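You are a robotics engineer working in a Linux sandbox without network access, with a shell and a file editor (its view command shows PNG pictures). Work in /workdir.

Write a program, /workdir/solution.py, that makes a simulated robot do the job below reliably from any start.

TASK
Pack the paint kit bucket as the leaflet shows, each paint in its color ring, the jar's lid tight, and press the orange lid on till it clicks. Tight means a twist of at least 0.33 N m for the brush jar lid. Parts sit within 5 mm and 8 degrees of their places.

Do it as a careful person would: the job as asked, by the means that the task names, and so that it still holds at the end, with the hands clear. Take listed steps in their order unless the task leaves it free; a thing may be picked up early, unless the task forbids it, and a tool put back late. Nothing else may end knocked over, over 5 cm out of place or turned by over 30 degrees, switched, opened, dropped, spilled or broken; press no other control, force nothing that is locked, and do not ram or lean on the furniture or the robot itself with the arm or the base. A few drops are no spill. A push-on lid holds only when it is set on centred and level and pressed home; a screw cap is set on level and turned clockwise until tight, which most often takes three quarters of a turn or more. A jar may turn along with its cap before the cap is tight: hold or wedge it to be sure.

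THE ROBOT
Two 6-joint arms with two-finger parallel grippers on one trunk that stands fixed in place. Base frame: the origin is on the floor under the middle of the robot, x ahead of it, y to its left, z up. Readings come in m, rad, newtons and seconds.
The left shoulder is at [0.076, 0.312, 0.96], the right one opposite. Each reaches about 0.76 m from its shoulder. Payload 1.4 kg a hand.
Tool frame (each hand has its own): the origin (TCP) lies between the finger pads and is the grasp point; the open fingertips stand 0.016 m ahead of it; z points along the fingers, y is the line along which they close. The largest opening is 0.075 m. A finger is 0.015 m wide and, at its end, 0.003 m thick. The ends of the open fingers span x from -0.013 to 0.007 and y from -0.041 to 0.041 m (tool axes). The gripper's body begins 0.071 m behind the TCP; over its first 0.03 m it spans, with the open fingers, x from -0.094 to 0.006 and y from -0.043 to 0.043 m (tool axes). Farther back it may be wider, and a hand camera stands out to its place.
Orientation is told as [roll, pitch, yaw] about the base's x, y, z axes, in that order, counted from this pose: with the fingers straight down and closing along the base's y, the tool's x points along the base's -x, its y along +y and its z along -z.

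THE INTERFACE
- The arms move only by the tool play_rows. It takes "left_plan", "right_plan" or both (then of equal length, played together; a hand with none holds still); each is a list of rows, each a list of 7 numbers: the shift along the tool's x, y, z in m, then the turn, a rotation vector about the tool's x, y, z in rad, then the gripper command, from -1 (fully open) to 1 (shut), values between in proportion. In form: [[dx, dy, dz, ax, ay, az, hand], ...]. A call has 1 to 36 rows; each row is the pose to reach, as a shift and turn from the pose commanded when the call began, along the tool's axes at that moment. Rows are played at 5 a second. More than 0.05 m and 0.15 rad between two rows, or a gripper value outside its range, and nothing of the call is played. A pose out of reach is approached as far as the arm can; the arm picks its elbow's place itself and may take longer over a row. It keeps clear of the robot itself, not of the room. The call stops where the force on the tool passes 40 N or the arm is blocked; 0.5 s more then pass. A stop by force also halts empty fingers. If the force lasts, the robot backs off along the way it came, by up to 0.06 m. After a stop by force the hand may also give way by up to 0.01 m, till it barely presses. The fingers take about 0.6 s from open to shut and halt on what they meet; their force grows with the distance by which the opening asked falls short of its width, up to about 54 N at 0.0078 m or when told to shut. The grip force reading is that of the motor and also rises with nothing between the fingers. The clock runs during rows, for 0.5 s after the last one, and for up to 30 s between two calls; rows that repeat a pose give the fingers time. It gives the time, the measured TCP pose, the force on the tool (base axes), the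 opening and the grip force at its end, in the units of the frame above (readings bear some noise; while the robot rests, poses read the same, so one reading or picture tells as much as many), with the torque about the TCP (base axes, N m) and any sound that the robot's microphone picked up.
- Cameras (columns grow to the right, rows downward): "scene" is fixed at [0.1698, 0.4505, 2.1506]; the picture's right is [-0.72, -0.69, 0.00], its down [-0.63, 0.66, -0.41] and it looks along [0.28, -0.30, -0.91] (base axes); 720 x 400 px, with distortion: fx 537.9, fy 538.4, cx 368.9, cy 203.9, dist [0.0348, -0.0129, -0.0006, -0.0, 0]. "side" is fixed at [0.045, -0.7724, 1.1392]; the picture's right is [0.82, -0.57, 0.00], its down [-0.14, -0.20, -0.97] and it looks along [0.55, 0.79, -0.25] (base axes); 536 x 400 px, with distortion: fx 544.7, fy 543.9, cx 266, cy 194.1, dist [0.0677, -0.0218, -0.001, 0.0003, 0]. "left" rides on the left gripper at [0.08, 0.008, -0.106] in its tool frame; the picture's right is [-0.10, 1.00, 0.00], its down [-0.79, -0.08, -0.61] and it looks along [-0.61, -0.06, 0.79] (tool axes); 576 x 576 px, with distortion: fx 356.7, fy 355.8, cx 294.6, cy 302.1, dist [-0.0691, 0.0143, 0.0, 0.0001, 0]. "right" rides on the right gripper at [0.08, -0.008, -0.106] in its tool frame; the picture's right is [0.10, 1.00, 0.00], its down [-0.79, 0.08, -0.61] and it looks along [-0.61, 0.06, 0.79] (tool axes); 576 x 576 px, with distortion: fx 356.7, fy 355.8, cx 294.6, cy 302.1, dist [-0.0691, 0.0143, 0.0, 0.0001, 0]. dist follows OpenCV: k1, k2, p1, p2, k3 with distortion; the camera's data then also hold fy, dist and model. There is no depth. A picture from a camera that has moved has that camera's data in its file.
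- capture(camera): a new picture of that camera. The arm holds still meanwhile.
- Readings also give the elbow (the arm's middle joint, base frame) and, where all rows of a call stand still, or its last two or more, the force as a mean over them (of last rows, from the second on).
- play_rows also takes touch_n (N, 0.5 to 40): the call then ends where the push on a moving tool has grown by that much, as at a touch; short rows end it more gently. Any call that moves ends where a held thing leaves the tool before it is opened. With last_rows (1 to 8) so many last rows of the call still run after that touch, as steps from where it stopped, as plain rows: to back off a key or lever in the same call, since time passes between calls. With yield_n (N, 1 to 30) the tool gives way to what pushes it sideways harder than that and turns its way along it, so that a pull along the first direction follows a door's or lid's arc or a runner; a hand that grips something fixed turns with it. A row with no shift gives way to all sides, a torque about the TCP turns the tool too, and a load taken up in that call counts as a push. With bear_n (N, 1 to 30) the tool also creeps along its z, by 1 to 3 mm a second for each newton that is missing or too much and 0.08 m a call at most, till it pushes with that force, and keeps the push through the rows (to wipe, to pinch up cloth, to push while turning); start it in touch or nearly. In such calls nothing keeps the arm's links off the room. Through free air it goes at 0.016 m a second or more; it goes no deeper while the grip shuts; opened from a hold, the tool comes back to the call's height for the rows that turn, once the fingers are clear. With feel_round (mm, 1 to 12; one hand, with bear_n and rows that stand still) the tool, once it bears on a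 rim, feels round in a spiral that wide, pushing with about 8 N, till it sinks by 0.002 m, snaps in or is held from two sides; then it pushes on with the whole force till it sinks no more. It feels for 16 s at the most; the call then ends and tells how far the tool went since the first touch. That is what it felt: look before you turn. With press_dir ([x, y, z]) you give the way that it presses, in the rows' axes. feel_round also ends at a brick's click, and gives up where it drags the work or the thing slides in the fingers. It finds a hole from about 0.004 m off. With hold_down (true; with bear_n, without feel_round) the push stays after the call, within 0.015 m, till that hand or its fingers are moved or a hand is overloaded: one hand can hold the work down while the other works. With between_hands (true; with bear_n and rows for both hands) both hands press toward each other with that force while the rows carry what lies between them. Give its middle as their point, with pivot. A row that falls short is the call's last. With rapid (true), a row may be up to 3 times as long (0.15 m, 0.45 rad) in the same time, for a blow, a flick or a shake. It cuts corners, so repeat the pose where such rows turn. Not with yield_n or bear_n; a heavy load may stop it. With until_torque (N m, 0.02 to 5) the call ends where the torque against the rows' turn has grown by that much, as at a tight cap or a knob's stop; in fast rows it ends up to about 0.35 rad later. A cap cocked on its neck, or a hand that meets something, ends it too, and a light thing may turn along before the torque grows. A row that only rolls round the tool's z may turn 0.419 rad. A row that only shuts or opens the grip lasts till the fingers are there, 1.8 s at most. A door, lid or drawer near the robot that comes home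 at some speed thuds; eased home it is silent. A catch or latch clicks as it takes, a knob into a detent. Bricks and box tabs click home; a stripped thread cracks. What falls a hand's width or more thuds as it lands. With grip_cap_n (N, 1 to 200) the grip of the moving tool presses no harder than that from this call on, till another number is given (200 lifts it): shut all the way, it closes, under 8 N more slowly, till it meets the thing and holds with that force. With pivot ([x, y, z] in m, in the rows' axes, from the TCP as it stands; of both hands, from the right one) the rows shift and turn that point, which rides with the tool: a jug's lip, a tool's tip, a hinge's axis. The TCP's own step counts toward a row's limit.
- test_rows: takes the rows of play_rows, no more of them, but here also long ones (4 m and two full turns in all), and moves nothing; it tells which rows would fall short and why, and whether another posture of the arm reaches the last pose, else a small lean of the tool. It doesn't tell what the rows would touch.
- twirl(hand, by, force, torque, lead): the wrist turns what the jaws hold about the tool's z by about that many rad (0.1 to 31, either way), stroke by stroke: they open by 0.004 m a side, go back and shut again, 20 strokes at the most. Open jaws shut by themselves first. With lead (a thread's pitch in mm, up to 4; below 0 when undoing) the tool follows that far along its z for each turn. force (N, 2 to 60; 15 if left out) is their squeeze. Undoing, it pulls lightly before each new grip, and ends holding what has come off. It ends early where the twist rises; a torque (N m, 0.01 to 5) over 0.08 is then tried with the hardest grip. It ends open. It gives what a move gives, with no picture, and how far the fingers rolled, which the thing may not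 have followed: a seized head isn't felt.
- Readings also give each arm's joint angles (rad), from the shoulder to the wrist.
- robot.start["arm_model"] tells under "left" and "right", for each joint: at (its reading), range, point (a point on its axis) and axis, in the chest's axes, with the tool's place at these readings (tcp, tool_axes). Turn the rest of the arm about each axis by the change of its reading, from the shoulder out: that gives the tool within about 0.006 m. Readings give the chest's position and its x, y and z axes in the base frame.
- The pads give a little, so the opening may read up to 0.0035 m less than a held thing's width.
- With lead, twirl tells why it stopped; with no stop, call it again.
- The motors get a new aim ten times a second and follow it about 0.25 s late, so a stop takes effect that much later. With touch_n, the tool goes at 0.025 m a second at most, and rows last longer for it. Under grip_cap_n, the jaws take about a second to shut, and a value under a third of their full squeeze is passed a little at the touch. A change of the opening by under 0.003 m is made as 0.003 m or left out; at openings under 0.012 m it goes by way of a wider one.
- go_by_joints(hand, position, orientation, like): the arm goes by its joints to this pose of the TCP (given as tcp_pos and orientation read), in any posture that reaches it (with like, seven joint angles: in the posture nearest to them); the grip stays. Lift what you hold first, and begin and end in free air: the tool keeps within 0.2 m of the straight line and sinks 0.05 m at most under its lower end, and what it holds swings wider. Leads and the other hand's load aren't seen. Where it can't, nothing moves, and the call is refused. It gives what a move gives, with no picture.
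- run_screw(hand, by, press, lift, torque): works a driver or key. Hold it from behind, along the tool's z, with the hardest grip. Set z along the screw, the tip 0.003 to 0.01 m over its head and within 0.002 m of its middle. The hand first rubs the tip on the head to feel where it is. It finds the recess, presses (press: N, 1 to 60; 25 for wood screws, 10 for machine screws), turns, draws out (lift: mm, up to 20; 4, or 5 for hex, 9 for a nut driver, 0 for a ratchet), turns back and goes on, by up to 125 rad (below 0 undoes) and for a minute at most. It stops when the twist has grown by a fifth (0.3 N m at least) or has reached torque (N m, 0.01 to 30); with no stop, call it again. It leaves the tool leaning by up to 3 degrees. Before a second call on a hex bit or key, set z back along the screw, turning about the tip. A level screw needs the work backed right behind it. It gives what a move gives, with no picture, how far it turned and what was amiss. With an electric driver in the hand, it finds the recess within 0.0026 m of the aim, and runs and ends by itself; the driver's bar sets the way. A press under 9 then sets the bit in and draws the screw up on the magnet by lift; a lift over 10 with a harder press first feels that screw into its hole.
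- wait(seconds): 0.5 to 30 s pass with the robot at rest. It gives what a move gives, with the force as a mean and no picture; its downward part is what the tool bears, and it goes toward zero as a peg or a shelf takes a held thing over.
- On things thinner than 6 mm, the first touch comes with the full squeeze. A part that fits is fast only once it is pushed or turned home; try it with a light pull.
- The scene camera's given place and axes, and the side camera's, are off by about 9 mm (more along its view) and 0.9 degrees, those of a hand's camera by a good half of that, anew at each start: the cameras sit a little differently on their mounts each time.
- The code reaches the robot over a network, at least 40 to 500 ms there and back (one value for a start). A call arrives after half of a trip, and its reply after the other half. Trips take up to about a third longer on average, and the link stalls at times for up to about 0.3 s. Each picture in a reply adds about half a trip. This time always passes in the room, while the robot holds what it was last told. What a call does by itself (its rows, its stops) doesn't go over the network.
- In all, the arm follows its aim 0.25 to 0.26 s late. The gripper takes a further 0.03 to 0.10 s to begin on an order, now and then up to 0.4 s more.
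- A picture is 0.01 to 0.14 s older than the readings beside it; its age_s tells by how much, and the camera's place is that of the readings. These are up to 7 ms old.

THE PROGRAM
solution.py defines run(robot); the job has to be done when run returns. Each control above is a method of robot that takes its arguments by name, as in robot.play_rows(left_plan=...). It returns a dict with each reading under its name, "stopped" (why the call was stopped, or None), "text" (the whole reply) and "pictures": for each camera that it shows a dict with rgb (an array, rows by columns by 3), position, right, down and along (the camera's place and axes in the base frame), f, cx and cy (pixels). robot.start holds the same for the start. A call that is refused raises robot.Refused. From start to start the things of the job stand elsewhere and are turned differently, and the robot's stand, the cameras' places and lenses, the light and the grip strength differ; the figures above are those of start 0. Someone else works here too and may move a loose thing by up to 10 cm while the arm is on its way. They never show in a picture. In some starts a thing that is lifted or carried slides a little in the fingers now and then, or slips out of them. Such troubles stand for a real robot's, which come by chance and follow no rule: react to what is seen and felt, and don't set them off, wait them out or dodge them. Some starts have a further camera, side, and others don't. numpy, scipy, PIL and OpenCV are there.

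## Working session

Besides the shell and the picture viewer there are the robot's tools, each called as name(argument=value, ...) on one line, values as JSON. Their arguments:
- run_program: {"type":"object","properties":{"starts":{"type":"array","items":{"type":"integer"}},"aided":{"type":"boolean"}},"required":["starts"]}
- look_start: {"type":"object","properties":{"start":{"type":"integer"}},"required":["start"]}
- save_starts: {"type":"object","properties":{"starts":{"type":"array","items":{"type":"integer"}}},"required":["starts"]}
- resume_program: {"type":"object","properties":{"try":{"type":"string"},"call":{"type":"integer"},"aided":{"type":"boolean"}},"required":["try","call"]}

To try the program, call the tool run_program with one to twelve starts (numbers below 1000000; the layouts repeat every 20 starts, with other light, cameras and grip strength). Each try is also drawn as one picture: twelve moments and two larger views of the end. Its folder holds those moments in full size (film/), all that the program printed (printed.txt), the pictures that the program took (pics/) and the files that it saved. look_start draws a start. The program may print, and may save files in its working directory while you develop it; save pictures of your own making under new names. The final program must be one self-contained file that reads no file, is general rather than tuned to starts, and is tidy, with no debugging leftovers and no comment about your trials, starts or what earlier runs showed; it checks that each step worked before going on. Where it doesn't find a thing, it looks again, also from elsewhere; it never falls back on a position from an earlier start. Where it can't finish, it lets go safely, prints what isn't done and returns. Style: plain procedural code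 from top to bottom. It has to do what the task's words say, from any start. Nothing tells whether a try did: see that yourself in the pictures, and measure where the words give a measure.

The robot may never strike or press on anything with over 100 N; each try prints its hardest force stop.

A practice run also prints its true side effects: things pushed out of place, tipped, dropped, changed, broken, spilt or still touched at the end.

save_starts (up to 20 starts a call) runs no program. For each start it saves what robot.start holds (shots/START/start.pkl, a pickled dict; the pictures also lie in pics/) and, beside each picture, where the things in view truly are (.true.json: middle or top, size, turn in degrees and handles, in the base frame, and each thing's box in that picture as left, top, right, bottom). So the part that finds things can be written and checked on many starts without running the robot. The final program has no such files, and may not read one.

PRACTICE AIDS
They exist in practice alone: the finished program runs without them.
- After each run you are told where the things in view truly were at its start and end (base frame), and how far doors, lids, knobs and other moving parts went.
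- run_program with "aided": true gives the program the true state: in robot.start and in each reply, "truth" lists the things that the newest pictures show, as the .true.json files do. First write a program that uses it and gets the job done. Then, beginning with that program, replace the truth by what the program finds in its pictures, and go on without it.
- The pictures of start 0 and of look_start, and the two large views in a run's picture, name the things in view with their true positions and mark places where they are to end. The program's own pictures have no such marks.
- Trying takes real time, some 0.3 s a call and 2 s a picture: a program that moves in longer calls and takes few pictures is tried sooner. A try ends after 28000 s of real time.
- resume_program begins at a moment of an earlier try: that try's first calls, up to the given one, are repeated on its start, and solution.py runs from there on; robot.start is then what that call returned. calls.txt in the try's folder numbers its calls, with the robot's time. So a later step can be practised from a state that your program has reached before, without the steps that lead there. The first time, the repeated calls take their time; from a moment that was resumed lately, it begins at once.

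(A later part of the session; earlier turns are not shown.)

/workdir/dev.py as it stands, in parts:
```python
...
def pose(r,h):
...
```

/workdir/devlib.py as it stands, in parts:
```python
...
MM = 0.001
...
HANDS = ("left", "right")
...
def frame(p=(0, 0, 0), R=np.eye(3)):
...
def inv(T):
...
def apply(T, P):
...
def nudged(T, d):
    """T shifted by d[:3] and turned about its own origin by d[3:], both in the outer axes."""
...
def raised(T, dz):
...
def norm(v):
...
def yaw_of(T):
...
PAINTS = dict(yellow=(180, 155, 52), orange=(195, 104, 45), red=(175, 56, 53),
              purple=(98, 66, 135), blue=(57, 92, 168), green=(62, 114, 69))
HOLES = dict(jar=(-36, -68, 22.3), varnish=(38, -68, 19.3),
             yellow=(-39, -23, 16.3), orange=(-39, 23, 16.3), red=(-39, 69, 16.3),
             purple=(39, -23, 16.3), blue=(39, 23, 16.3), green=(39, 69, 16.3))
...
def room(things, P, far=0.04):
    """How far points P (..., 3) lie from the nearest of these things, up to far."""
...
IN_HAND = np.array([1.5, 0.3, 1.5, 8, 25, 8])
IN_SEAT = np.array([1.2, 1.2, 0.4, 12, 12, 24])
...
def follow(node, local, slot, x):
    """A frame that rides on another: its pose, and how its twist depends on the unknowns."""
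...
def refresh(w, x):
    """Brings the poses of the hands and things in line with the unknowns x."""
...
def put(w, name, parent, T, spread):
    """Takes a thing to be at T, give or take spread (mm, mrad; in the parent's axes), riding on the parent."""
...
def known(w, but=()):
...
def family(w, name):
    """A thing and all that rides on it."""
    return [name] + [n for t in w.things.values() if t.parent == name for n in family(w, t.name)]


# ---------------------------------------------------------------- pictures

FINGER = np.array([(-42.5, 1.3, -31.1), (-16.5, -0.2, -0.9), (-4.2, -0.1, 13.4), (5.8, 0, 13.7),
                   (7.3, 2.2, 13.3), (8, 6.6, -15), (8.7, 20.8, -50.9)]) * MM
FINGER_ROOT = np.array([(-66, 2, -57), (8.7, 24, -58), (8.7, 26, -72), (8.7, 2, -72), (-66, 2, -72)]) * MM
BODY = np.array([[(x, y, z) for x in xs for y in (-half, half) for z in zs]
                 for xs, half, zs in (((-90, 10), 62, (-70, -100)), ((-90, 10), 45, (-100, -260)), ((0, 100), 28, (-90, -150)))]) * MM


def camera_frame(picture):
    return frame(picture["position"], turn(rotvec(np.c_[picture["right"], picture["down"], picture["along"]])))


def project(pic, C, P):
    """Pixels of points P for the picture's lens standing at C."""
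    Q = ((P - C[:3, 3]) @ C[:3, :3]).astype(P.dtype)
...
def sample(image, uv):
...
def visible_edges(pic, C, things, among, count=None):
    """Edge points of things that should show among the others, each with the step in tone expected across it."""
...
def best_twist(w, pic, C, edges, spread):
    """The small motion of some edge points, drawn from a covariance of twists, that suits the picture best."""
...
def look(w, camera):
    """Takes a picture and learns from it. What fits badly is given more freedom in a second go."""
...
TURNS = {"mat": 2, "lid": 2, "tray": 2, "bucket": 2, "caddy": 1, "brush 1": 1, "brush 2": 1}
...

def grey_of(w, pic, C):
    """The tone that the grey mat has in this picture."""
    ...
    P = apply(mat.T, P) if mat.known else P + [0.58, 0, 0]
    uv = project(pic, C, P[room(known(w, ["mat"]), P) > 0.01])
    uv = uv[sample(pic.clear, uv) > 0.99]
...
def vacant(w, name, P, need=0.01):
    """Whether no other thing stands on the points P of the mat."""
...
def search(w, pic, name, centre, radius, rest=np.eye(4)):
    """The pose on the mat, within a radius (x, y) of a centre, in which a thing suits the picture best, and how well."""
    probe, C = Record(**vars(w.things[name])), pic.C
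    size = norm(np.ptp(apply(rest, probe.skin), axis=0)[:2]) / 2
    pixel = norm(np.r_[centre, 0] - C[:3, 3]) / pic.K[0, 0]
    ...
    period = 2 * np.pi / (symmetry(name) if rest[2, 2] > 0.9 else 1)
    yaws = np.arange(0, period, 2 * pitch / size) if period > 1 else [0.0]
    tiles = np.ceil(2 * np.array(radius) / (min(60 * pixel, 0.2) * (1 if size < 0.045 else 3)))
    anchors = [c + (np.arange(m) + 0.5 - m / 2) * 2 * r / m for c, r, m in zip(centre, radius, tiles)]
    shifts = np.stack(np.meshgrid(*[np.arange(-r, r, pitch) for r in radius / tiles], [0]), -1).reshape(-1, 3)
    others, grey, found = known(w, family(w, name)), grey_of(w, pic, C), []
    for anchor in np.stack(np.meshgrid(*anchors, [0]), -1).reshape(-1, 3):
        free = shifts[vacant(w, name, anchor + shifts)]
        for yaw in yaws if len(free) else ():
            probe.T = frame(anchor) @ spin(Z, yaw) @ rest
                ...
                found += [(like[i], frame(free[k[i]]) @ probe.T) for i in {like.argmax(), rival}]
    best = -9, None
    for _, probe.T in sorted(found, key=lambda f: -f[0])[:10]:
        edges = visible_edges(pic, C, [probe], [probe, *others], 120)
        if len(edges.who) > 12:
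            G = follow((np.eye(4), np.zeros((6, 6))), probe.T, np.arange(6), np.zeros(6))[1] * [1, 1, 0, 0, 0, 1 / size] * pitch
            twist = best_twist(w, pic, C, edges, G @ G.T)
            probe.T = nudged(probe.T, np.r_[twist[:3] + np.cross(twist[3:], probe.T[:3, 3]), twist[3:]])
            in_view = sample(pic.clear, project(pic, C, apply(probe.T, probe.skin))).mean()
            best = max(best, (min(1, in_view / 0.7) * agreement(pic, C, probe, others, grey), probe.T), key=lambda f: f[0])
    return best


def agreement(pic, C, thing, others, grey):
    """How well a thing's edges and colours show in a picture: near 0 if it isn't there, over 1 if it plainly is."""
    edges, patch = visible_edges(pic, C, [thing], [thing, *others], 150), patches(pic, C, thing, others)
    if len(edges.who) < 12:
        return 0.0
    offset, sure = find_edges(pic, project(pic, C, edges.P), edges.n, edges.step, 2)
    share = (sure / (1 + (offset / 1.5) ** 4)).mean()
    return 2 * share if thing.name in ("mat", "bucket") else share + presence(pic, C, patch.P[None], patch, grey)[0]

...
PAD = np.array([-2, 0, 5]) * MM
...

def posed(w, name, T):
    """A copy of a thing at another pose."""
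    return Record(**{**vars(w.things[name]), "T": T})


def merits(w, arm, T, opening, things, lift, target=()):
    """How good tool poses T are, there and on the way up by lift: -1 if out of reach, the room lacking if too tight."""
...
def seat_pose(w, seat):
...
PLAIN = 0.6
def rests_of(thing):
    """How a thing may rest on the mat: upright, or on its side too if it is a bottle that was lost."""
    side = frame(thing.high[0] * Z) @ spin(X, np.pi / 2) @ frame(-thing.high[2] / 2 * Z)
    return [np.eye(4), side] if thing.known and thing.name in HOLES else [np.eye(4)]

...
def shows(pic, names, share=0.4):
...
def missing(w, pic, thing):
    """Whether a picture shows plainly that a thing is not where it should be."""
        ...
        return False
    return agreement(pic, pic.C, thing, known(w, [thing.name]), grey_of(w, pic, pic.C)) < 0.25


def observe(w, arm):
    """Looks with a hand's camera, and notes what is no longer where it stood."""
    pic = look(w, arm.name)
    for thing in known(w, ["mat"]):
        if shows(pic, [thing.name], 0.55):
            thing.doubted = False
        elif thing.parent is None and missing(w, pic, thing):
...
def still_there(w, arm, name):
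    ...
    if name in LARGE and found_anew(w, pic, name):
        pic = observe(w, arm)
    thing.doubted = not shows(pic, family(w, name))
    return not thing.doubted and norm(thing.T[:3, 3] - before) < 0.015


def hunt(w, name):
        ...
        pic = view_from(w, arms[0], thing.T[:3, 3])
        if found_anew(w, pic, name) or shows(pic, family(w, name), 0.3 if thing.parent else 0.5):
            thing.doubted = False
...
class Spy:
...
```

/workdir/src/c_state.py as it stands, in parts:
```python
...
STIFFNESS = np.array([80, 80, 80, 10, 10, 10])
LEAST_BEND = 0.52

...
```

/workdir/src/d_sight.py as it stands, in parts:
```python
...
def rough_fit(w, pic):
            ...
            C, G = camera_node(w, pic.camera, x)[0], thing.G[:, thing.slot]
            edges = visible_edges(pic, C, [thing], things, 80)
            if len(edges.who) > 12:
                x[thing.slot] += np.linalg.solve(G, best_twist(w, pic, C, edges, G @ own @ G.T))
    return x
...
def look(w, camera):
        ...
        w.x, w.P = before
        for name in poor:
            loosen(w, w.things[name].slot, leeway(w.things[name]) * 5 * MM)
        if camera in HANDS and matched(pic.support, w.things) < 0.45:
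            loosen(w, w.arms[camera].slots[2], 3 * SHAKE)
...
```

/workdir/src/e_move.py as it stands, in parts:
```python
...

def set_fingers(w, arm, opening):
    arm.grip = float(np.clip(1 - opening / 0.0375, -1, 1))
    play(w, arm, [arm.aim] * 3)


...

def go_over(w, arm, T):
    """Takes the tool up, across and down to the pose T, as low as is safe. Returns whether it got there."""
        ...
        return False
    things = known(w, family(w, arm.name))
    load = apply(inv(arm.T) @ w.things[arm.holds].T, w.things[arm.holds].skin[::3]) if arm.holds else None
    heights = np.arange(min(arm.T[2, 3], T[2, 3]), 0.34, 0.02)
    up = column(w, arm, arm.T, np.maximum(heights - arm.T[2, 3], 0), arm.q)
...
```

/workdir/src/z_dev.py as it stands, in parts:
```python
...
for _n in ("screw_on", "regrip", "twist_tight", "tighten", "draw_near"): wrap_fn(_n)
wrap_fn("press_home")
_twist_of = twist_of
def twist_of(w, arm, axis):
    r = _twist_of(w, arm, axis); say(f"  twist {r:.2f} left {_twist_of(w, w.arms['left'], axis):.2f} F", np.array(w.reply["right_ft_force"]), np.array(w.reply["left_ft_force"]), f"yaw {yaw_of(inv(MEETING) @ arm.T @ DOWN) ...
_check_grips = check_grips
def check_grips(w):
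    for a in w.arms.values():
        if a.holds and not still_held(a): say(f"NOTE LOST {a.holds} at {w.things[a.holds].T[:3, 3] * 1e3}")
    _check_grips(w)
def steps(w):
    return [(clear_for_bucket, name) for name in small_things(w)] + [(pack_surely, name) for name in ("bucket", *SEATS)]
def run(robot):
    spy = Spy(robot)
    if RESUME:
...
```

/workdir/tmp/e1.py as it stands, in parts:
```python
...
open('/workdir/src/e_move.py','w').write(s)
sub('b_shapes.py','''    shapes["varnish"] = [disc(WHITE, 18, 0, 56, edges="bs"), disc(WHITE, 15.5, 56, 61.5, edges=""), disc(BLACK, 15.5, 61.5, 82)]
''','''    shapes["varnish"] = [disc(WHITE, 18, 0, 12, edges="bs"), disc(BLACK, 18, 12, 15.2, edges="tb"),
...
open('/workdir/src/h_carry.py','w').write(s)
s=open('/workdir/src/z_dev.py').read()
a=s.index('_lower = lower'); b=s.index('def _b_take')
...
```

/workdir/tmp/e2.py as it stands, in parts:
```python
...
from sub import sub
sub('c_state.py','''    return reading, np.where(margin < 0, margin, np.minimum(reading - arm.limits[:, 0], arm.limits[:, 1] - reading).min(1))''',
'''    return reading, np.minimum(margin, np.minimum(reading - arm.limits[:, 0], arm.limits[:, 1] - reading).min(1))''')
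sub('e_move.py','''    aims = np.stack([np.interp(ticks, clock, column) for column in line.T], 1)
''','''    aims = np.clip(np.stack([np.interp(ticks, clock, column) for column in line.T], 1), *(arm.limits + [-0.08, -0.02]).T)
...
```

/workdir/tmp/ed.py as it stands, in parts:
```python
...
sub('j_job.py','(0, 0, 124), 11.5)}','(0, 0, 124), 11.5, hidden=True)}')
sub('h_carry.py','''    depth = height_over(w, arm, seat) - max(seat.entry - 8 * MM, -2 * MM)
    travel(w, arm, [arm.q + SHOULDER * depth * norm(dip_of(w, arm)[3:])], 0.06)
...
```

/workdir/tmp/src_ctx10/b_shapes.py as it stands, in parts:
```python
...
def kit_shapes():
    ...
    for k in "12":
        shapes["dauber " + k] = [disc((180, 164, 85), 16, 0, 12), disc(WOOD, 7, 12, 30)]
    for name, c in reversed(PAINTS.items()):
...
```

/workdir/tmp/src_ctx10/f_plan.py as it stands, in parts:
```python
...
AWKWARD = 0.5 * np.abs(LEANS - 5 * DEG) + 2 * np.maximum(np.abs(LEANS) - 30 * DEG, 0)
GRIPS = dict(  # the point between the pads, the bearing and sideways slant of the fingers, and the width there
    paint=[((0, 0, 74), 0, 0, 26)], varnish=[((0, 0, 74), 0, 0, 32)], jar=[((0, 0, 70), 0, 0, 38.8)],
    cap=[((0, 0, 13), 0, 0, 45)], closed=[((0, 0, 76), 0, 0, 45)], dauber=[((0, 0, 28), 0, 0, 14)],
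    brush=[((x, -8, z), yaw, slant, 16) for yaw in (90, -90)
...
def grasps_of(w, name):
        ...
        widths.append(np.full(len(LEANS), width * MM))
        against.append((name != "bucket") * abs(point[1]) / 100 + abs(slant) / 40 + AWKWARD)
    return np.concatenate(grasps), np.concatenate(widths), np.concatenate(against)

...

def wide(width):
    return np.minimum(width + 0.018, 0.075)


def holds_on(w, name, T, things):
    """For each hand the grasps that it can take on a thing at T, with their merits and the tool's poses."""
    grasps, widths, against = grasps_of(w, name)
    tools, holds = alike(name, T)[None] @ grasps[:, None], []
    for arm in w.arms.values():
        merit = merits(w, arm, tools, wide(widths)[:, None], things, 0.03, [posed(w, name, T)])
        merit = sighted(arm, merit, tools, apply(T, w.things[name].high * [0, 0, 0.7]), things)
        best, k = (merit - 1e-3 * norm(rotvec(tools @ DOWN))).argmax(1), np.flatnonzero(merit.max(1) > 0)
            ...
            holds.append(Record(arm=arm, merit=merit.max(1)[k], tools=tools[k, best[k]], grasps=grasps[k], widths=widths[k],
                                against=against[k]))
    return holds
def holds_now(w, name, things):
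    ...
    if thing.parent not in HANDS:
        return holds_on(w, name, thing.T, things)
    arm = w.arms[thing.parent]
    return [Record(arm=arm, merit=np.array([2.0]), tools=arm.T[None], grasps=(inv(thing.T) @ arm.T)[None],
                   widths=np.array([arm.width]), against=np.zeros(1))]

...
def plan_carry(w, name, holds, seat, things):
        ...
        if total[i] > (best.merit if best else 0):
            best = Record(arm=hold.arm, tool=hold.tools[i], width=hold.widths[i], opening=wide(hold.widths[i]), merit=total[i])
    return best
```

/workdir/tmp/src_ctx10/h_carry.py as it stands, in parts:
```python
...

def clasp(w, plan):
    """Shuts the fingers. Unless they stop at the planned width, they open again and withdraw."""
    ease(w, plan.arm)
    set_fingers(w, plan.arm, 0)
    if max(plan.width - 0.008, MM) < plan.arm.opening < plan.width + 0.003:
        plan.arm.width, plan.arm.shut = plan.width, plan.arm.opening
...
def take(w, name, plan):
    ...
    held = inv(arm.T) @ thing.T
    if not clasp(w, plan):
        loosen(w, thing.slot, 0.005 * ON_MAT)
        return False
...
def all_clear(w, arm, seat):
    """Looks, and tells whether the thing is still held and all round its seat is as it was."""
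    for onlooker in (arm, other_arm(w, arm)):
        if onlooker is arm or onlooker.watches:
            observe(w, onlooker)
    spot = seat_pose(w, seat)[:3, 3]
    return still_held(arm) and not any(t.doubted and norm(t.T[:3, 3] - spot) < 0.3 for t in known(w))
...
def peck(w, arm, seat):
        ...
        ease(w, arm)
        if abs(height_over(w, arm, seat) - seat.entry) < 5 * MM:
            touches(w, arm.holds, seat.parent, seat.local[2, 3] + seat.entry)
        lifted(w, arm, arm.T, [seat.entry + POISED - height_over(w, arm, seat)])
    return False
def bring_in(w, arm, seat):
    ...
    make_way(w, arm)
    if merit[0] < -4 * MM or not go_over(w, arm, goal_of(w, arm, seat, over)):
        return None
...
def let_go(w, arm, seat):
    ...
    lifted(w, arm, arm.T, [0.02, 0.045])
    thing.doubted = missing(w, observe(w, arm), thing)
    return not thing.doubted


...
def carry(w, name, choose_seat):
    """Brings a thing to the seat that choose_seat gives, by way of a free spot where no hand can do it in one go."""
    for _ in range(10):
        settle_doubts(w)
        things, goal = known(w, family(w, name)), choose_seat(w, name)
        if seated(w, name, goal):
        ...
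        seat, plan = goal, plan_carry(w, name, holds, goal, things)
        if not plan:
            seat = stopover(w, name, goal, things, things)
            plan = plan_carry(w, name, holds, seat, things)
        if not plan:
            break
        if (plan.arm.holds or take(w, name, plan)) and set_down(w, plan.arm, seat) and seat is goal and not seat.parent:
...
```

```bash
cd /workdir && cat > tmp/s1.py <<'E'
from off import *
import devlib as L, re
def refined(w, pic, probe, others, G):
    edges = visible_edges(pic, pic.C, [probe], [probe, *others], 120)
    if len(edges.who) <= 12: return False
    twist = best_twist(w, pic, pic.C, edges, G @ G.T)
    probe.T = nudged(probe.T, np.r_[twist[:3] + np.cross(twist[3:], probe.T[:3, 3]), twist[3:]]); return True
def curve(w,pic,arm):
    thing=w.things[arm.holds]; others=known(w,family(w,thing.name)); grey=grey_of(w,pic,pic.C); out=[]
    pad=apply(arm.T,PAD); ax=arm.T[:3,:3].T
    G=np.array([np.r_[ax[0]*2*MM,0,0,0],np.r_[ax[2]*2*MM,0,0,0],np.r_[ax[1]*.5*MM,0,0,0],*[np.r_[np.cross(pad,a),a]*s for a,s in zip(ax,(.015,.1,.015))]]).T
    for d in np.arange(-4,25,4)*MM:
        probe=posed(w,thing.name,raised(thing.T,-d))
        out.append((agreement(pic,pic.C,probe,others,grey),(thing.T[2,3]-probe.T[2,3])*1e3) if refined(w,pic,probe,others,G) else (0,0))
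    return agreement(pic,pic.C,thing,others,grey),out
def firsts(run):
    for d in sorted(glob.glob(f'/workdir/runs/{run:03d}_*')):
        cur=None
        for l in open(d+'/dbg/log.txt'):
            m=re.search(r'\] set (.*) w ([\d.]+) on (\w+)',l)
            if m: cur=m.group(1)
            elif cur and re.search(r'look (\d+) ',l): yield d.split('start')[1],cur,int(re.search(r'look (\d+) ',l).group(1)); cur=None
if __name__=='__main__':
  for st,name,n in [('20','yellow',161),('20','yellow',162),('20','yellow',163)]+[e for e in firsts(46) if e[0] in('30','26','21')]:
    if name in('bucket',) or name.startswith('dauber'): continue
    w,pic=loadpic(46,n,st); L.take_picture=lambda w,c:pic; pic=L._look(w,pic.camera); arm=w.arms[pic.camera]
    if not arm.holds: continue
    t=time.time(); a,c=curve(w,pic,arm); print(st,name,n,f'{pic.support.get(name,(0,0))[0]:.2f} a {a:.2f} |',' '.join(f'{s:.2f}@{d:.0f}' for s,d in c),f'{time.time()-t:.1f}s')
E
./r tmp/s1.py
```

```text
20 yellow 161 0.39 a 0.56 | 0.52@-4 0.60@4 0.64@7 0.66@8 0.69@14 0.65@19 0.61@16 0.60@21 0.4s
20 yellow 162 0.32 a 0.32 | 0.29@1 0.31@-1 0.35@3 0.40@13 0.41@11 0.42@17 0.38@21 0.43@25 0.5s
20 yellow 163 0.35 a 0.32 | 0.00@-0 0.00@-1 0.35@4 0.29@4 0.37@11 0.39@15 0.36@17 0.29@26 0.5s
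21 brush 1 10 0.73 a 0.89 | 0.81@-3 0.75@1 0.90@2 0.62@4 0.53@8 0.26@14 0.23@19 0.22@22 0.2s
21 brush 2 15 0.69 a 0.39 | 0.25@-2 0.31@1 0.25@2 0.20@5 0.07@10 0.05@15 -0.01@16 -0.06@24 0.2s
21 cap 20 0.77 a 1.15 | 0.99@-2 1.02@-1 1.02@3 1.07@3 0.77@7 0.60@15 0.41@20 0.40@22 0.2s
21 caddy 43 0.91 a 0.83 | 0.76@-0 0.81@-0 0.82@-0 0.74@1 0.44@6 0.35@8 0.14@18 0.22@17 1.2s
21 jar 51 0.94 a 1.02 | 0.86@-0 0.77@0 0.69@1 0.63@2 0.44@10 0.40@14 0.31@18 0.31@23 0.5s
21 cap 61 0.75 a 1.23 | 1.20@0 1.13@2 1.05@4 1.05@4 0.96@7 0.84@11 0.93@17 0.94@22 0.2s
21 jar 81 0.67 a 0.61 | 0.60@-5 0.66@-1 0.64@2 0.63@6 0.62@9 0.55@15 0.58@17 0.61@21 0.3s
21 varnish 93 0.84 a 1.17 | 1.16@0 1.12@1 1.12@2 1.02@3 1.07@2 0.03@23 0.01@25 0.00@24 0.3s
21 yellow 100 0.49 a 0.97 | 0.76@-4 0.92@0 0.93@1 0.86@7 0.84@7 0.89@17 0.86@20 0.85@21 0.5s
21 orange 107 0.85 a 1.32 | 1.16@0 1.23@-0 1.22@1 1.23@3 1.11@6 0.92@13 0.93@14 0.91@16 0.6s
21 red 115 0.85 a 1.35 | 1.33@-1 1.33@1 1.27@4 1.21@5 1.18@6 1.05@14 0.99@17 0.88@24 0.5s
21 purple 123 0.73 a 1.03 | 1.00@0 1.03@0 0.96@2 0.87@3 0.87@8 0.78@12 0.87@12 0.68@19 0.5s
21 blue 131 0.81 a 1.21 | 1.21@-0 1.19@2 1.20@2 1.17@1 1.19@2 0.89@12 0.87@11 0.72@19 0.5s
21 green 139 0.92 a 1.22 | 1.11@1 1.08@-0 1.11@3 1.05@3 0.92@9 0.85@11 0.84@15 0.79@19 0.5s
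21 tray 147 0.85 a 0.76 | 0.66@-1 0.66@-0 0.63@-0 0.59@-0 0.19@17 0.10@20 0.22@18 0.06@20 0.8s
21 brush 1 155 0.72 a 0.98 | 0.81@-2 0.90@-0 0.90@0 0.86@2 0.86@14 0.87@17 0.76@17 0.48@23 0.4s
21 brush 2 164 0.80 a 1.15 | 1.10@-1 1.15@1 1.08@3 0.95@5 0.84@8 0.84@14 0.83@17 0.73@18 0.4s
26 brush 1 8 0.79 a 0.86 | 0.76@-2 0.71@-1 0.54@2 0.69@8 0.64@15 0.48@13 0.60@17 0.50@23 0.3s
26 brush 2 15 0.98 a 1.44 | 1.20@0 1.44@0 1.22@3 1.08@5 0.90@11 0.60@19 0.57@19 0.51@27 0.2s
26 cap 20 0.89 a 1.46 | 1.26@-2 1.32@1 1.35@2 1.30@3 1.00@5 0.72@16 0.69@18 0.54@24 0.3s
26 caddy 59 0.90 a 0.84 | 0.74@-1 0.84@0 0.82@-0 0.64@2 0.64@4 0.47@6 0.21@17 0.20@16 1.1s
26 jar 66 0.81 a 0.90 | 0.72@1 0.67@1 0.66@2 0.65@2 0.56@4 0.43@16 0.41@17 0.41@21 0.5s
26 cap 73 0.77 a 1.15 | 1.00@2 1.05@3 0.97@4 0.96@6 0.88@6 0.77@10 0.77@15 0.79@20 0.4s
26 jar 88 0.58 a 0.56 | 0.50@0 0.54@0 0.51@2 0.49@5 0.48@13 0.48@15 0.46@19 0.45@20 0.7s
26 varnish 97 0.75 a 1.15 | 1.09@1 1.15@0 1.11@1 1.02@1 0.44@11 0.06@23 0.14@24 0.04@26 0.7s
26 yellow 103 0.64 a 1.15 | 1.11@-0 1.10@1 1.07@3 1.07@6 1.01@8 0.94@11 0.89@17 0.79@23 0.6s
26 orange 113 0.66 a 1.26 | 1.21@0 1.18@1 1.15@2 1.11@3 0.98@11 0.91@12 0.91@14 0.80@21 0.4s
26 red 120 0.66 a 0.99 | 0.99@-2 0.98@0 0.94@3 0.92@4 0.92@4 0.72@16 0.72@17 0.71@19 0.4s
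26 purple 127 0.74 a 0.94 | 0.94@-1 0.93@1 0.91@2 0.92@2 0.89@4 0.77@9 0.69@13 0.63@18 0.3s
26 blue 137 0.87 a 0.91 | 0.81@-1 0.79@0 0.81@-1 0.79@5 0.79@4 0.65@13 0.64@15 0.64@17 0.4s
26 green 145 0.72 a 1.20 | 1.12@-2 1.15@2 1.16@3 1.08@8 1.04@10 0.98@13 0.95@23 0.90@20 0.6s
26 tray 156 0.83 a 0.84 | 0.62@0 0.59@1 0.48@1 0.53@1 0.55@2 0.11@16 0.11@21 0.06@27 0.5s
26 brush 1 171 0.89 a 1.04 | 0.88@0 0.95@0 0.88@1 0.85@3 0.64@7 0.64@11 0.64@12 0.64@22 0.3s
26 brush 2 179 0.85 a 0.84 | 0.77@0 0.84@0 0.72@2 0.68@3 0.50@5 0.52@8 0.27@18 0.17@29 0.3s
30 brush 1 10 0.86 a 1.20 | 1.01@-2 1.20@0 1.11@2 0.98@5 0.78@11 0.64@15 0.58@22 0.51@24 0.2s
30 brush 2 15 0.91 a 0.92 | 0.85@-2 0.87@-1 0.87@1 0.77@1 0.66@11 0.57@16 0.74@22 0.77@23 0.2s
30 cap 20 0.63 a 1.21 | 1.06@-2 1.12@2 1.08@2 0.97@2 0.91@2 0.80@14 0.59@18 0.60@20 0.1s
30 caddy 41 0.92 a 0.85 | 0.79@-1 0.85@-0 0.74@-0 0.73@1 0.51@5 0.38@7 0.34@10 0.21@17 0.9s
30 jar 49 0.81 a 0.97 | 0.80@1 0.88@-0 0.93@0 0.64@2 0.48@9 0.46@16 0.43@19 0.43@23 0.4s
30 cap 62 0.74 a 1.18 | 1.07@-1 0.97@2 0.97@3 0.99@4 0.89@6 0.85@17 0.75@14 0.74@27 0.2s
30 jar 82 0.33 a 0.53 | 0.52@-8 0.60@-1 0.57@4 0.56@4 0.55@14 0.55@13 0.56@19 0.57@23 0.3s
30 varnish 90 0.72 a 1.08 | 1.06@1 1.06@0 1.07@1 1.01@1 0.09@12 -0.00@14 -0.16@21 -0.15@22 0.3s
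30 yellow 99 0.37 a 0.92 | 0.83@-6 0.77@-0 0.75@4 0.68@5 0.68@10 0.87@17 0.90@20 0.89@22 0.4s
30 orange 105 0.81 a 1.24 | 1.15@0 1.15@2 1.15@2 1.18@3 1.01@6 0.95@11 0.89@14 0.86@17 0.5s
30 red 113 0.74 a 1.29 | 1.31@1 1.21@2 1.22@3 1.25@4 1.06@6 1.02@13 0.95@18 0.90@21 0.4s
30 purple 121 0.74 a 1.21 | 1.13@-1 1.12@-1 1.14@0 1.05@0 1.00@6 0.89@10 0.83@17 0.64@28 0.4s
30 blue 130 0.83 a 1.20 | 1.18@2 1.16@2 1.17@3 1.16@3 1.16@4 0.99@8 0.84@14 0.81@19 0.4s
30 green 139 0.87 a 1.13 | 0.93@-0 0.95@-1 1.01@2 0.98@4 0.78@9 0.84@10 0.74@12 0.68@21 0.4s
30 tray 148 0.85 a 0.90 | 0.71@-1 0.67@-0 0.61@1 0.64@1 0.41@9 0.19@17 0.05@20 0.10@21 0.7s
30 brush 1 160 0.71 a 1.04 | 0.97@-1 0.94@0 0.90@2 0.88@1 0.83@15 0.80@16 0.86@18 0.68@22 0.4s
30 brush 2 167 0.51 a 1.00 | 0.91@-2 0.88@2 1.01@2 0.81@3 0.95@2 0.77@9 0.93@22 0.85@22 0.4s
```

```bash
cd /workdir && cat > tmp/c4.py <<'E'
import re,glob,numpy as np,collections
ENT=dict(caddy=94,jar=24,cap=10,varnish=24,tray=37,brush=9,dauber=9,paint=24)
K=collections.defaultdict(list)
for d in sorted(glob.glob('/workdir/runs/04[0-6]_*')):
    cur=None
    try: L=open(d+'/dbg/log.txt').read().split('\n')
    except: continue
    for l in L:
        m=re.search(r'\] set (.*) w ([\d.]+) on (\w+)',l)
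        if m: cur=m.group(1); on=m.group(3)
        m=re.search(r'lower False .* to \[(.*?)\]',l)
        if m and cur:
            k='paint' if cur in 'yellow orange red purple blue green'.split() else cur.split()[0]
            z=float(m.group(1).split()[2])-(ENT.get(k,0) if on!='None' else 0); K[k].append((round(z),d[-11:].replace('_start','/')))
for k,v in K.items(): print(k,len(v),np.percentile([a for a,_ in v],[0,25,50,75]),[x for x in v if x[0]>=4 and '46/20' not in x[1]])
E
python tmp/c4.py
```

```text
cap 27 [-3. -1. -1.  0.] []
paint 60 [-4.   -2.   -1.    0.25] [(11, '040/13'), (12, '040/13'), (4, '040/14')]
tray 36 [-4. -2. -1. -1.] []
dauber 76 [-4. -1.  0.  2.] []
varnish 3 [-4.  -3.5 -3.  -1.5] []
jar 6 [-7.   -6.75 -6.   -4.5 ] []
```

```bash
cd /workdir && python - <<'E'
from sub import sub
sub('c_state.py','LEAST_BEND = 0.52','LEAST_BEND = 0.6')

# ---- sight
sub('d_sight.py','''            edges = visible_edges(pic, C, [thing], things, 80)
            if len(edges.who) > 12:
                x[thing.slot]''','''            edges = visible_edges(pic, C, [w.things[name] for name in family(w, thing.name)], things, 80)
            if len(edges.who) > 12:
                x[thing.slot]''')
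sub('d_sight.py','''        for name in poor:
            loosen(w, w.things[name].slot, leeway(w.things[name]) * 5 * MM)
''','''        for name in {w.things[name].parent if name == "cap" and w.things["jar"].parent in HANDS else name for name in poor} - {None}:
            loosen(w, w.things[name].slot, leeway(w.things[name]) * 5 * MM)
''')
E
grep -n "cap\"\].parent\|\"cap\"," src/*.py | grep -v z_dev
```

```text
src/f_plan.py:21:    kind = "paint" if name in PAINTS else "closed" if name == w.things["cap"].parent else name.split()[0]
src/i_lids.py:25:    if not approach(w, "cap", plan) or not clasp(w, plan):
src/i_lids.py:97:    put(w, "cap", "jar", jar.T @ frame(0.0645 * Z), 0.3 * ON_MAT)
src/i_lids.py:118:        put(w, "cap", "right", w.things["cap"].T, IN_HAND)
src/i_lids.py:127:        carry(w, "cap", seat_for)
```

```bash
cd /workdir && python - <<'E'
from sub import sub
sub('d_sight.py','''        for name in {w.things[name].parent if name == "cap" and w.things["jar"].parent in HANDS else name for name in poor} - {None}:
''','''        for name in {bearer(w, name) for name in poor}:
''')
sub('c_state.py','''    return [name] + [n for t in w.things.values() if t.parent == name for n in family(w, t.name)]''',
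'''    return [name] + [n for t in w.things.values() if t.parent == name for n in family(w, t.name)]


def bearer(w, name):
    """The held thing that a thing rides on, or else the thing itself."""
    return next((arm.holds for arm in w.arms.values() if arm.holds and name in family(w, arm.holds)), name)


def posed(w, name, T):
    """A copy of a thing at another pose."""
    return Record(**{**vars(w.things[name]), "T": T})


def whole(w, name):
    """A copy of a thing that includes all that rides on it."""
    copy = posed(w, name, w.things[name].T)
    copy.shape = [Record(**{**vars(s), "T": inv(copy.T) @ w.things[n].T @ s.T}) for n in family(w, name) for s in w.things[n].shape]
    return copy''')
sub('f_plan.py','''def posed(w, name, T):
    """A copy of a thing at another pose."""
    return Record(**{**vars(w.things[name]), "T": T})


''','')
sub('d_sight.py','''    probe, C = Record(**vars(w.things[name])), pic.C
''','''    probe, C = whole(w, name), pic.C
''')
sub('d_sight.py','''    yaws = np.arange(0, period, 2 * pitch / size) if period > 1 else [0.0]
''','''    yaws = yaw_of(probe.T) + np.arange(-period / 2, period / 2, 2 * pitch / size) if period > 1 else [0.0]
''')
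sub('d_sight.py','''        free = shifts[vacant(w, name, anchor + shifts)]
''','''        free = shifts[vacant(w, name, anchor + shifts) | (rest[2, 3] > 0.03)]
''')
sub('d_sight.py','''    best = -9, None
    for _, probe.T in sorted(found, key=lambda f: -f[0])[:10]:
        edges = visible_edges(pic, C, [probe], [probe, *others], 120)
        if len(edges.who) > 12:
            G = follow((np.eye(4), np.zeros((6, 6))), probe.T, np.arange(6), np.zeros(6))[1] * [1, 1, 0, 0, 0, 1 / size] * pitch
            twist = best_twist(w, pic, C, edges, G @ G.T)
            probe.T = nudged(probe.T, np.r_[twist[:3] + np.cross(twist[3:], probe.T[:3, 3]), twist[3:]])
            in_view = sample(pic.clear, project(pic, C, apply(probe.T, probe.skin))).mean()
            best = max(best, (min(1, in_view / 0.7) * agreement(pic, C, probe, others, grey), probe.T), key=lambda f: f[0])
    return best


def agreement(pic, C, thing, others, grey):
    """How well a thing's edges and colours show in a picture: near 0 if it isn't there, over 1 if it plainly is."""
''','''    best = -9, None
    for _, probe.T in sorted(found, key=lambda f: -f[0])[:10]:
        G = follow((np.eye(4), np.zeros((6, 6))), probe.T, np.arange(6), np.zeros(6))[1] * [1, 1, 0, 0, 0, 1 / size] * pitch
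        probe.T = suited(w, pic, probe, others, G)
        in_view = sample(pic.clear, project(pic, C, apply(probe.T, probe.skin))).mean()
        best = max(best, (min(1, in_view / 0.7) * agreement(pic, probe, others, grey), probe.T), key=lambda f: f[0])
    return best


def suited(w, pic, thing, others, G):
    """A thing's pose, nudged to suit a picture by about as much as the twists in the columns of G."""
    edges = visible_edges(pic, pic.C, [thing], [thing, *others], 120)
    twist = best_twist(w, pic, pic.C, edges, G @ G.T) if len(edges.who) > 12 else np.zeros(6)
    return nudged(thing.T, np.r_[twist[:3] + np.cross(twist[3:], thing.T[:3, 3]), twist[3:]])


def agreement(pic, thing, others, grey):
    """How well a thing's edges and colours show in a picture: near 0 if it isn't there, over 1 if it plainly is."""
    C = pic.C
''')
sub('d_sight.py','''def grey_of(w, pic, C):''','def grey_of(w, pic):')
sub('d_sight.py','''    uv = project(pic, C, P[room(known(w, ["mat"]), P) > 0.01])''','''    uv = project(pic, pic.C, P[room(known(w, ["mat"]), P) > 0.01])''')
sub('d_sight.py','grey_of(w, pic, C), []','grey_of(w, pic), []')
sub('g_find.py','''    return agreement(pic, pic.C, thing, known(w, [thing.name]), grey_of(w, pic, pic.C)) < 0.25
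''','''    return agreement(pic, thing, known(w, [thing.name]), grey_of(w, pic)) < 0.25


def slid(w, pic, name):
    """Tries whether a held thing shows clearly better lower in the fingers, and if so takes it to be there."""
    if shows(pic, family(w, name), 0.6):
        return False
    probe, others, grey = whole(w, name), known(w, family(w, name)), grey_of(w, pic)
    best, G = (agreement(pic, probe, others, grey) + 0.12, None), probe.G[:, probe.slot] * leeway(probe) * 2 * MM
    for probe.T in raised(probe.T, -np.arange(4, 25, 4) * MM):
        probe.T = suited(w, pic, probe, others, G)
        best = max(best, (agreement(pic, probe, others, grey), probe.T), key=lambda find: find[0])
    if best[1] is not None:
        put(w, name, probe.parent, best[1], 1.5 * IN_HAND)
    return best[1] is not None


def perched(w, pic, name):
    """Tries whether a thing shows clearly better on the rim of its seat than in it, and if so takes it to be there."""
    thing = w.things[name]
    if thing.parent not in ("caddy", "tray") or shows(pic, family(w, name), 0.6):
        return False
    rim = frame((seat_pose(w, SEATS[name])[2, 3] + SEATS[name].entry) * Z)
    score, T = search(w, pic, name, thing.T[:2, 3], np.array([0.025, 0.025]), rim)
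    better = score > max(PLAIN, agreement(pic, whole(w, name), known(w, family(w, name)), grey_of(w, pic)) + 0.2)
    if better:
        put(w, name, thing.parent, T, IN_SEAT)
    return better
''')
sub('g_find.py','''    pic = look(w, arm.name)
    for thing in known(w, ["mat"]):''','''    pic = look(w, arm.name)
    if not shows(pic, w.things, 0.3):
        pic = look(w, arm.name)
    for thing in known(w, ["mat"]):''')
sub('g_find.py','''    """How a thing may rest on the mat: upright, or on its side too if it is a bottle that was lost."""''','''    """How a thing may rest on the mat: upright, or on its side too if it is a round one that was lost."""''')
sub('g_find.py','''if thing.known and thing.name in HOLES else''','''if thing.known and thing.name not in (*TURNS, "cap") else''')
sub('g_find.py','''        if found_anew(w, pic, name) or shows(''','''        if perched(w, pic, name) or found_anew(w, pic, name) or shows(''')
E
cat > tmp/s2.py <<'E'
from off import *
import devlib as L, re
from multiprocessing import Pool
def firsts(run):
    for d in sorted(glob.glob(f'/workdir/runs/{run:03d}_*')):
        cur=None
        for l in open(d+'/dbg/log.txt'):
            m=re.search(r'\] set (.*) w ([\d.]+) on (\w+)',l)
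            if m: cur=m.group(1)
            elif cur and re.search(r'look (\d+) ',l): yield run,d.split('start')[1],cur,int(re.search(r'look (\d+) ',l).group(1)); cur=None
def one(e):
    run,st,name,n=e; out=[]
    for dz in (0,8,14,20):
        w,pic=loadpic(run,n,st); t=w.things[name]
        if t.parent not in HANDS: return None
        t.local=inv(w.arms[t.parent].T)@raised(t.T,dz*MM)@inv(nudged(np.eye(4),0*w.x[t.slot])); w.x[t.slot]=0; refresh(w,w.x)
        L.take_picture=lambda w,c:pic; p=L._look(w,pic.camera); s=slid(w,p,name)
        if s: p=L._look(w,pic.camera)
        P=apply(inv(w.arms[t.parent].T),t.T[:3,3])
        if dz==0: P0=P
        out.append((s,norm(P-P0)*1e3))
    return out
if __name__=='__main__':
    E=[e for e in firsts(46) if e[2]!='bucket' and not e[2].startswith('dauber')]
    R=Pool(2).map(one,E,1); K={}
    for e,r in zip(E,R):
        if r is None: continue
        K.setdefault('paint' if e[2] in PAINTS else e[2].split()[0],[]).append(r)
        if r[0][0]: print('trigger at 0',e)
    for k,v in K.items():
        v=np.array(v); print(k,len(v),'trig',v[:,:,0].sum(0),'err>4',(v[:,:,1]>4).sum(0))
E
cp tmp/s2.py s2_.py; time python s2_.py; rm s2_.py
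```

```text
trigger at 0 (46, '20', 'yellow', 161)
trigger at 0 (46, '20', 'yellow', 198)
trigger at 0 (46, '20', 'yellow', 230)
trigger at 0 (46, '20', 'yellow', 287)
brush 41 trig [ 0.  8. 30. 28.] err>4 [0 7 6 2]
cap 24 trig [0. 0. 6. 7.] err>4 [0 5 4 4]
caddy 11 trig [0. 0. 0. 0.] err>4 [0 0 0 0]
jar 21 trig [ 0.  8.  9. 15.] err>4 [0 0 1 3]
varnish 10 trig [0. 1. 0. 5.] err>4 [0 1 1 1]
paint 59 trig [ 4.  5. 17. 19.] err>4 [ 0 18 33 12]
tray 10 trig [0. 1. 0. 4.] err>4 [0 0 0 0]
lid 1 trig [0. 0. 0. 0.] err>4 [0 0 1 0]
real	5m59.801s
user	11m44.500s
sys	0m2.538s
```

```bash
cd /workdir && python - <<'E'
from sub import sub
# ---- moving
sub('e_move.py','''def set_fingers(w, arm, opening):
    arm.grip = float(np.clip(1 - opening / 0.0375, -1, 1))
    play(w, arm, [arm.aim] * 3)
''','''def set_fingers(w, arm, opening, force=200):
    arm.grip = float(np.clip(1 - opening / 0.0375, -1, 1))
    play(w, arm, [arm.aim] * 3, grip_cap_n=force)
''')
sub('e_move.py','''def go_over(w, arm, T):''','''def droop(thing):
    """How far an end of a held thing may sink if it swivels in the fingers. The bucket is carried low all the same."""
    return 0.25 * thing.high[1] * (thing.name != "bucket")


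def load_of(w, arm):
    """Points of what a hand holds, in its tool frame: as it hangs, and as it may droop."""
    thing = w.things[arm.holds]
    return apply(inv(arm.T) @ raised(thing.T, np.array([0, -droop(thing)])), thing.skin[::3]).reshape(-1, 3)


def go_over(w, arm, T):''')
sub('e_move.py','''    things = known(w, family(w, arm.name))
    load = apply(inv(arm.T) @ w.things[arm.holds].T, w.things[arm.holds].skin[::3]) if arm.holds else None
''','''    things, load = known(w, family(w, arm.name)), load_of(w, arm) if arm.holds else None
''')
# ---- planning
sub('f_plan.py','''dauber=[((0, 0, 28), 0, 0, 14)]''','''dauber=[((0, 0, 28), 0, 0, 12)]''')
sub('f_plan.py','''        against.append((name != "bucket") * abs(point[1]) / 100 + abs(slant) / 40 + AWKWARD)
''','''        against.append((name != "bucket") * abs(point[1]) / 100 + abs(slant) / 40 + AWKWARD + (name in HOLES) * END_ON)
''')
sub('f_plan.py','''GRIPS = dict(''','''END_ON = 1.5 * np.maximum(-LEANS, 0)
GRIPS = dict(''')
sub('f_plan.py','''def wide(width):
    return np.minimum(width + 0.018, 0.075)


def holds_on(w, name, T, things):
    """For each hand the grasps that it can take on a thing at T, with their merits and the tool's poses."""
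    grasps, widths, against = grasps_of(w, name)
    tools, holds = alike(name, T)[None] @ grasps[:, None], []
    for arm in w.arms.values():
        merit = merits(w, arm, tools, wide(widths)[:, None], things, 0.03, [posed(w, name, T)])
''','''def holds_on(w, name, T, things, cramped=False):
    """For each hand the grasps that it can take on a thing at T, with their merits and the tool's poses.

    In a cramped place the fingers open less, and may graze what stands beside them.
    """
    grasps, widths, against = grasps_of(w, name)
    openings = np.minimum(widths + (0.01 if cramped else 0.032 if name in SOFT else 0.018), 0.075)
    tools, holds = alike(name, T)[None] @ grasps[:, None], []
    for arm in (arm for arm in w.arms.values() if arm.holds in (None, name)):
        merit = merits(w, arm, tools, openings[:, None] - 0.008 * cramped, things, 0.03, [posed(w, name, T)])
''')
sub('f_plan.py','''                                against=against[k]))''','''                                openings=openings[k], against=against[k]))''')
sub('f_plan.py','''        return holds_on(w, name, thing.T, things)
''','''        return holds_on(w, name, thing.T, things) or holds_on(w, name, thing.T, things, cramped=True)
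''')
sub('f_plan.py','''widths=np.array([arm.width]), against=np.zeros(1))]''','''widths=np.array([arm.width]), openings=np.array([arm.width]), against=np.zeros(1))]''')
sub('f_plan.py','opening=wide(hold.widths[i])','opening=hold.openings[i]')
sub('f_plan.py','''GRIPS = dict(''','''SOFT = {"dauber 1": 6, "dauber 2": 6}  # the hardest grip for these, in newtons
GRIPS = dict(''')
sub('b_shapes.py','disc(WOOD, 7, 12, 30)','disc(WOOD, 6, 12, 30)')
# ---- carrying
sub('h_carry.py','''def clasp(w, plan):''','''def clasp(w, plan, force=200):''')
sub('h_carry.py','''    set_fingers(w, plan.arm, 0)
''','''    set_fingers(w, plan.arm, 0, force)
''')
sub('h_carry.py','''    if not clasp(w, plan):
        loosen''','''    if not clasp(w, plan, SOFT.get(name, 200)):
        loosen''')
sub('h_carry.py','''    for onlooker in (arm, other_arm(w, arm)):
        if onlooker is arm or onlooker.watches:
            observe(w, onlooker)
''','''    for onlooker in (arm, other_arm(w, arm)):
        if (onlooker is arm or onlooker.watches) and slid(w, observe(w, onlooker), arm.holds):
            look(w, onlooker.name)
''')
sub('h_carry.py','''        if abs(height_over(w, arm, seat) - seat.entry) < 5 * MM:
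            touches(w, arm.holds, seat.parent, seat.local[2, 3] + seat.entry)
''','''        thing, too_high = w.things[arm.holds], height_over(w, arm, seat) - seat.entry
        if too_high > 5 * MM:
            loosen(w, thing.slot, leeway(thing) * 6 * MM)
        if too_high > -5 * MM:
            touches(w, thing.name, seat.parent, seat.local[2, 3] + seat.entry)
''')
sub('h_carry.py','''not go_over(w, arm, goal_of(w, arm, seat, over)):''','''not go_over(w, arm, goal_of(w, arm, seat, over + droop(thing))):''')
sub('h_carry.py','''    thing.doubted = missing(w, observe(w, arm), thing)
    return not thing.doubted
''','''    pic = observe(w, arm)
    thing.doubted = perched(w, pic, thing.name) or missing(w, pic, thing)
    return not thing.doubted
''')
sub('h_carry.py','''    for _ in range(10):
        settle_doubts(w)
        things, goal''','''    refusals = 0
    for _ in range(10):
        settle_doubts(w)
        things, goal''')
sub('h_carry.py','''        if not plan:
            break
        if (plan.arm.holds or take(w, name, plan)) and set_down(w, plan.arm, seat) and seat is goal and not seat.parent:
            return
''','''        if not plan or plan.arm.holds and refusals > 1:
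            break
        if (plan.arm.holds or take(w, name, plan)) and set_down(w, plan.arm, seat) and seat is goal and not seat.parent:
            return
        refusals = refusals + 1 if plan.arm.holds else 0
''')
sub('z_dev.py','''def set_fingers(w, arm, opening):
    _set_fingers(w, arm, opening)''','''def set_fingers(w, arm, opening, *a):
    _set_fingers(w, arm, opening, *a)''')
sub('z_dev.py','''wrap_fn("press_home")''','''wrap_fn("press_home")
def note_if(name):
    f = globals()[name]
    def g(w, pic, n):
        T = w.things[n].T; r = f(w, pic, n)
        if r: say(f"NOTE {name} {n} by {(w.things[n].T - T)[:3, 3] * 1e3}")
        return r
    globals()[name] = g
note_if("slid"); note_if("perched"); note_if("found_anew")
_touches = touches
def touches(w, name, *a):
    T = w.things[name].T; _touches(w, name, *a); d = (w.things[name].T - T)[2, 3] * 1e3
    if abs(d) > 3: say(f"NOTE touch {name} {d:.0f}")''')
E
sed -n '/^def regrip/,/^def twist_tight/p' src/i_lids.py; ./lg 46 28 | awk '/STEP 16 /,/END/' | cut -c1-170 | sed -n '/screw_on/,$p' | head -40
```

```text
def regrip(w, right, left, start):
    """Lets go of the lid while the left hand holds the jar, and grips it again at the start of a stroke."""
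    jar, grasp = w.things["jar"], inv(start.jar) @ start.tool
    ease(w, right)
    set_fingers(w, right, 0.06)
    turned = yaw_of(inv(start.jar) @ jar.T)
    put(w, "jar", "right", jar.T @ spin(Z, -turned), IN_HAND)
    hand_over(w, right, left)
    swing(w, right, jar.T @ grasp, jar.T, turned, 0)
    for _ in range(3):
        look(w, "right")
        home_in(w, right, jar.T @ grasp, PAD, 2.5 * MM)
        set_fingers(w, right, 0)
        if still_held(right):
            hand_over(w, left, right)
            return
        set_fingers(w, right, 0.06)
    raise RuntimeError("the jar's lid could not be gripped again")


def twist_tight(w, right, left):
[298] screw_on -> True
[302] look 69 l all 0.89 | cap 0.98/19 err [0.4 0.3 -0.9] rel tilt 35.9/36
[305] twist 0.03 left 0.01 F [2.2 1.7 1.1] [-2.9 1.9 0.8] yaw -19
[306] shut 40.3
[307] twist 0.13 left -0.07 F [2. 1.7 0. ] [-1.6 1.3 1.4] yaw -27
[308] twist 0.08 left -0.06 F [3.1 2.1 -0.8] [-1.8 0.6 1.3] yaw -35
[309] twist 0.06 left -0.06 F [4.4 2.6 0.6] [-3.1 -0.6 1.2] yaw -43
[310] twist 0.10 left -0.10 F [2.7 1.8 -0.4] [-1.3 0.7 2.3] yaw -51
[311] twist 0.07 left -0.05 F [3.4 2.6 -0.1] [-1.1 1.3 1.7] yaw -59
[312] twist 0.09 left -0.07 F [3.8 1.5 0.3] [-1.1 1.1 2.6] yaw -67
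[313] twist 0.09 left -0.05 F [4.1 2.3 0.2] [-1.5 1.4 2.3] yaw -75
[314] twist 0.09 left -0.06 F [3.4 2. -0.4] [-0.5 0.7 1.4] yaw -83
[315] twist 0.07 left -0.07 F [4.3 2.4 -0.5] [-2.2 0.9 2.2] yaw -91
[316] twist 0.05 left -0.05 F [3.5 2. -0.2] [-2.4 1. 3. ] yaw -99
[320] look 70 r all 0.75 low:cap0.1/28 | cap 0.07/28 err [-1.6 1.9 -0.1] rel tilt 36.5/36
[322] shut 0.0
[324] look 71 r all 0.77 low:blue0.4/16,jar0.0/18 | cap 0.96/29 err [-5.5 -5.1 -11.2] rel tilt 39.9/36
[327] shut 0.0
[329] look 72 r all 0.73 low:cap0.1/34,jar0.0/26 | cap 0.12/34 err [-5.8 -1.6 -9. ] rel tilt 39.6/38
[333] shut 0.0
[334] set jar w 40.0 on None [421.9 147.2 0. ]
[336] set_down -> False
[336] set jar w 40.0 on None [475.7 134.5 0. ]
[336] set_down -> False
[336] set jar w 40.0 on None [518.3 182. 0. ]
[336] set_down -> False
[347] look 73 l all 0.73 | cap 0.00/0 err [8.5 87.2 14.8] tilt 3.3/87
[349] hunt bucket
[352] look 74 r all 0.74 low:cap0.1/40,jar0.0/32 | cap 0.05/40 err [8.5 87.1 14.9] tilt 3.4/87
[353] look 75 r all 0.75 low:cap0.0/40,jar0.0/32 | cap 0.00/40 err [8.5 87.1 15. ] tilt 3.4/87
[353] hunt -> None
[353] hunt cap
[355] look 76 r all 0.77 low:cap0.0/32,jar0.0/33 | cap 0.00/32 err [8.5 87.1 15.1] tilt 3.4/87
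[355] locate -> []
[357] look 77 r all 0.94 | cap 0.00/0 err [8.5 87. 15.1] tilt 3.4/87
[357] locate -> []
[359] look 78 r all 0.77 low:cap0.0/50,jar0.1/32 | cap 0.00/50 err [8.5 87.1 15. ] tilt 3.4/87
[359] locate -> []
[363] look 79 l all 0.79 | cap 0.00/0 err [8.9 87.4 14.7] tilt 3.4/87
[363] locate -> []
```

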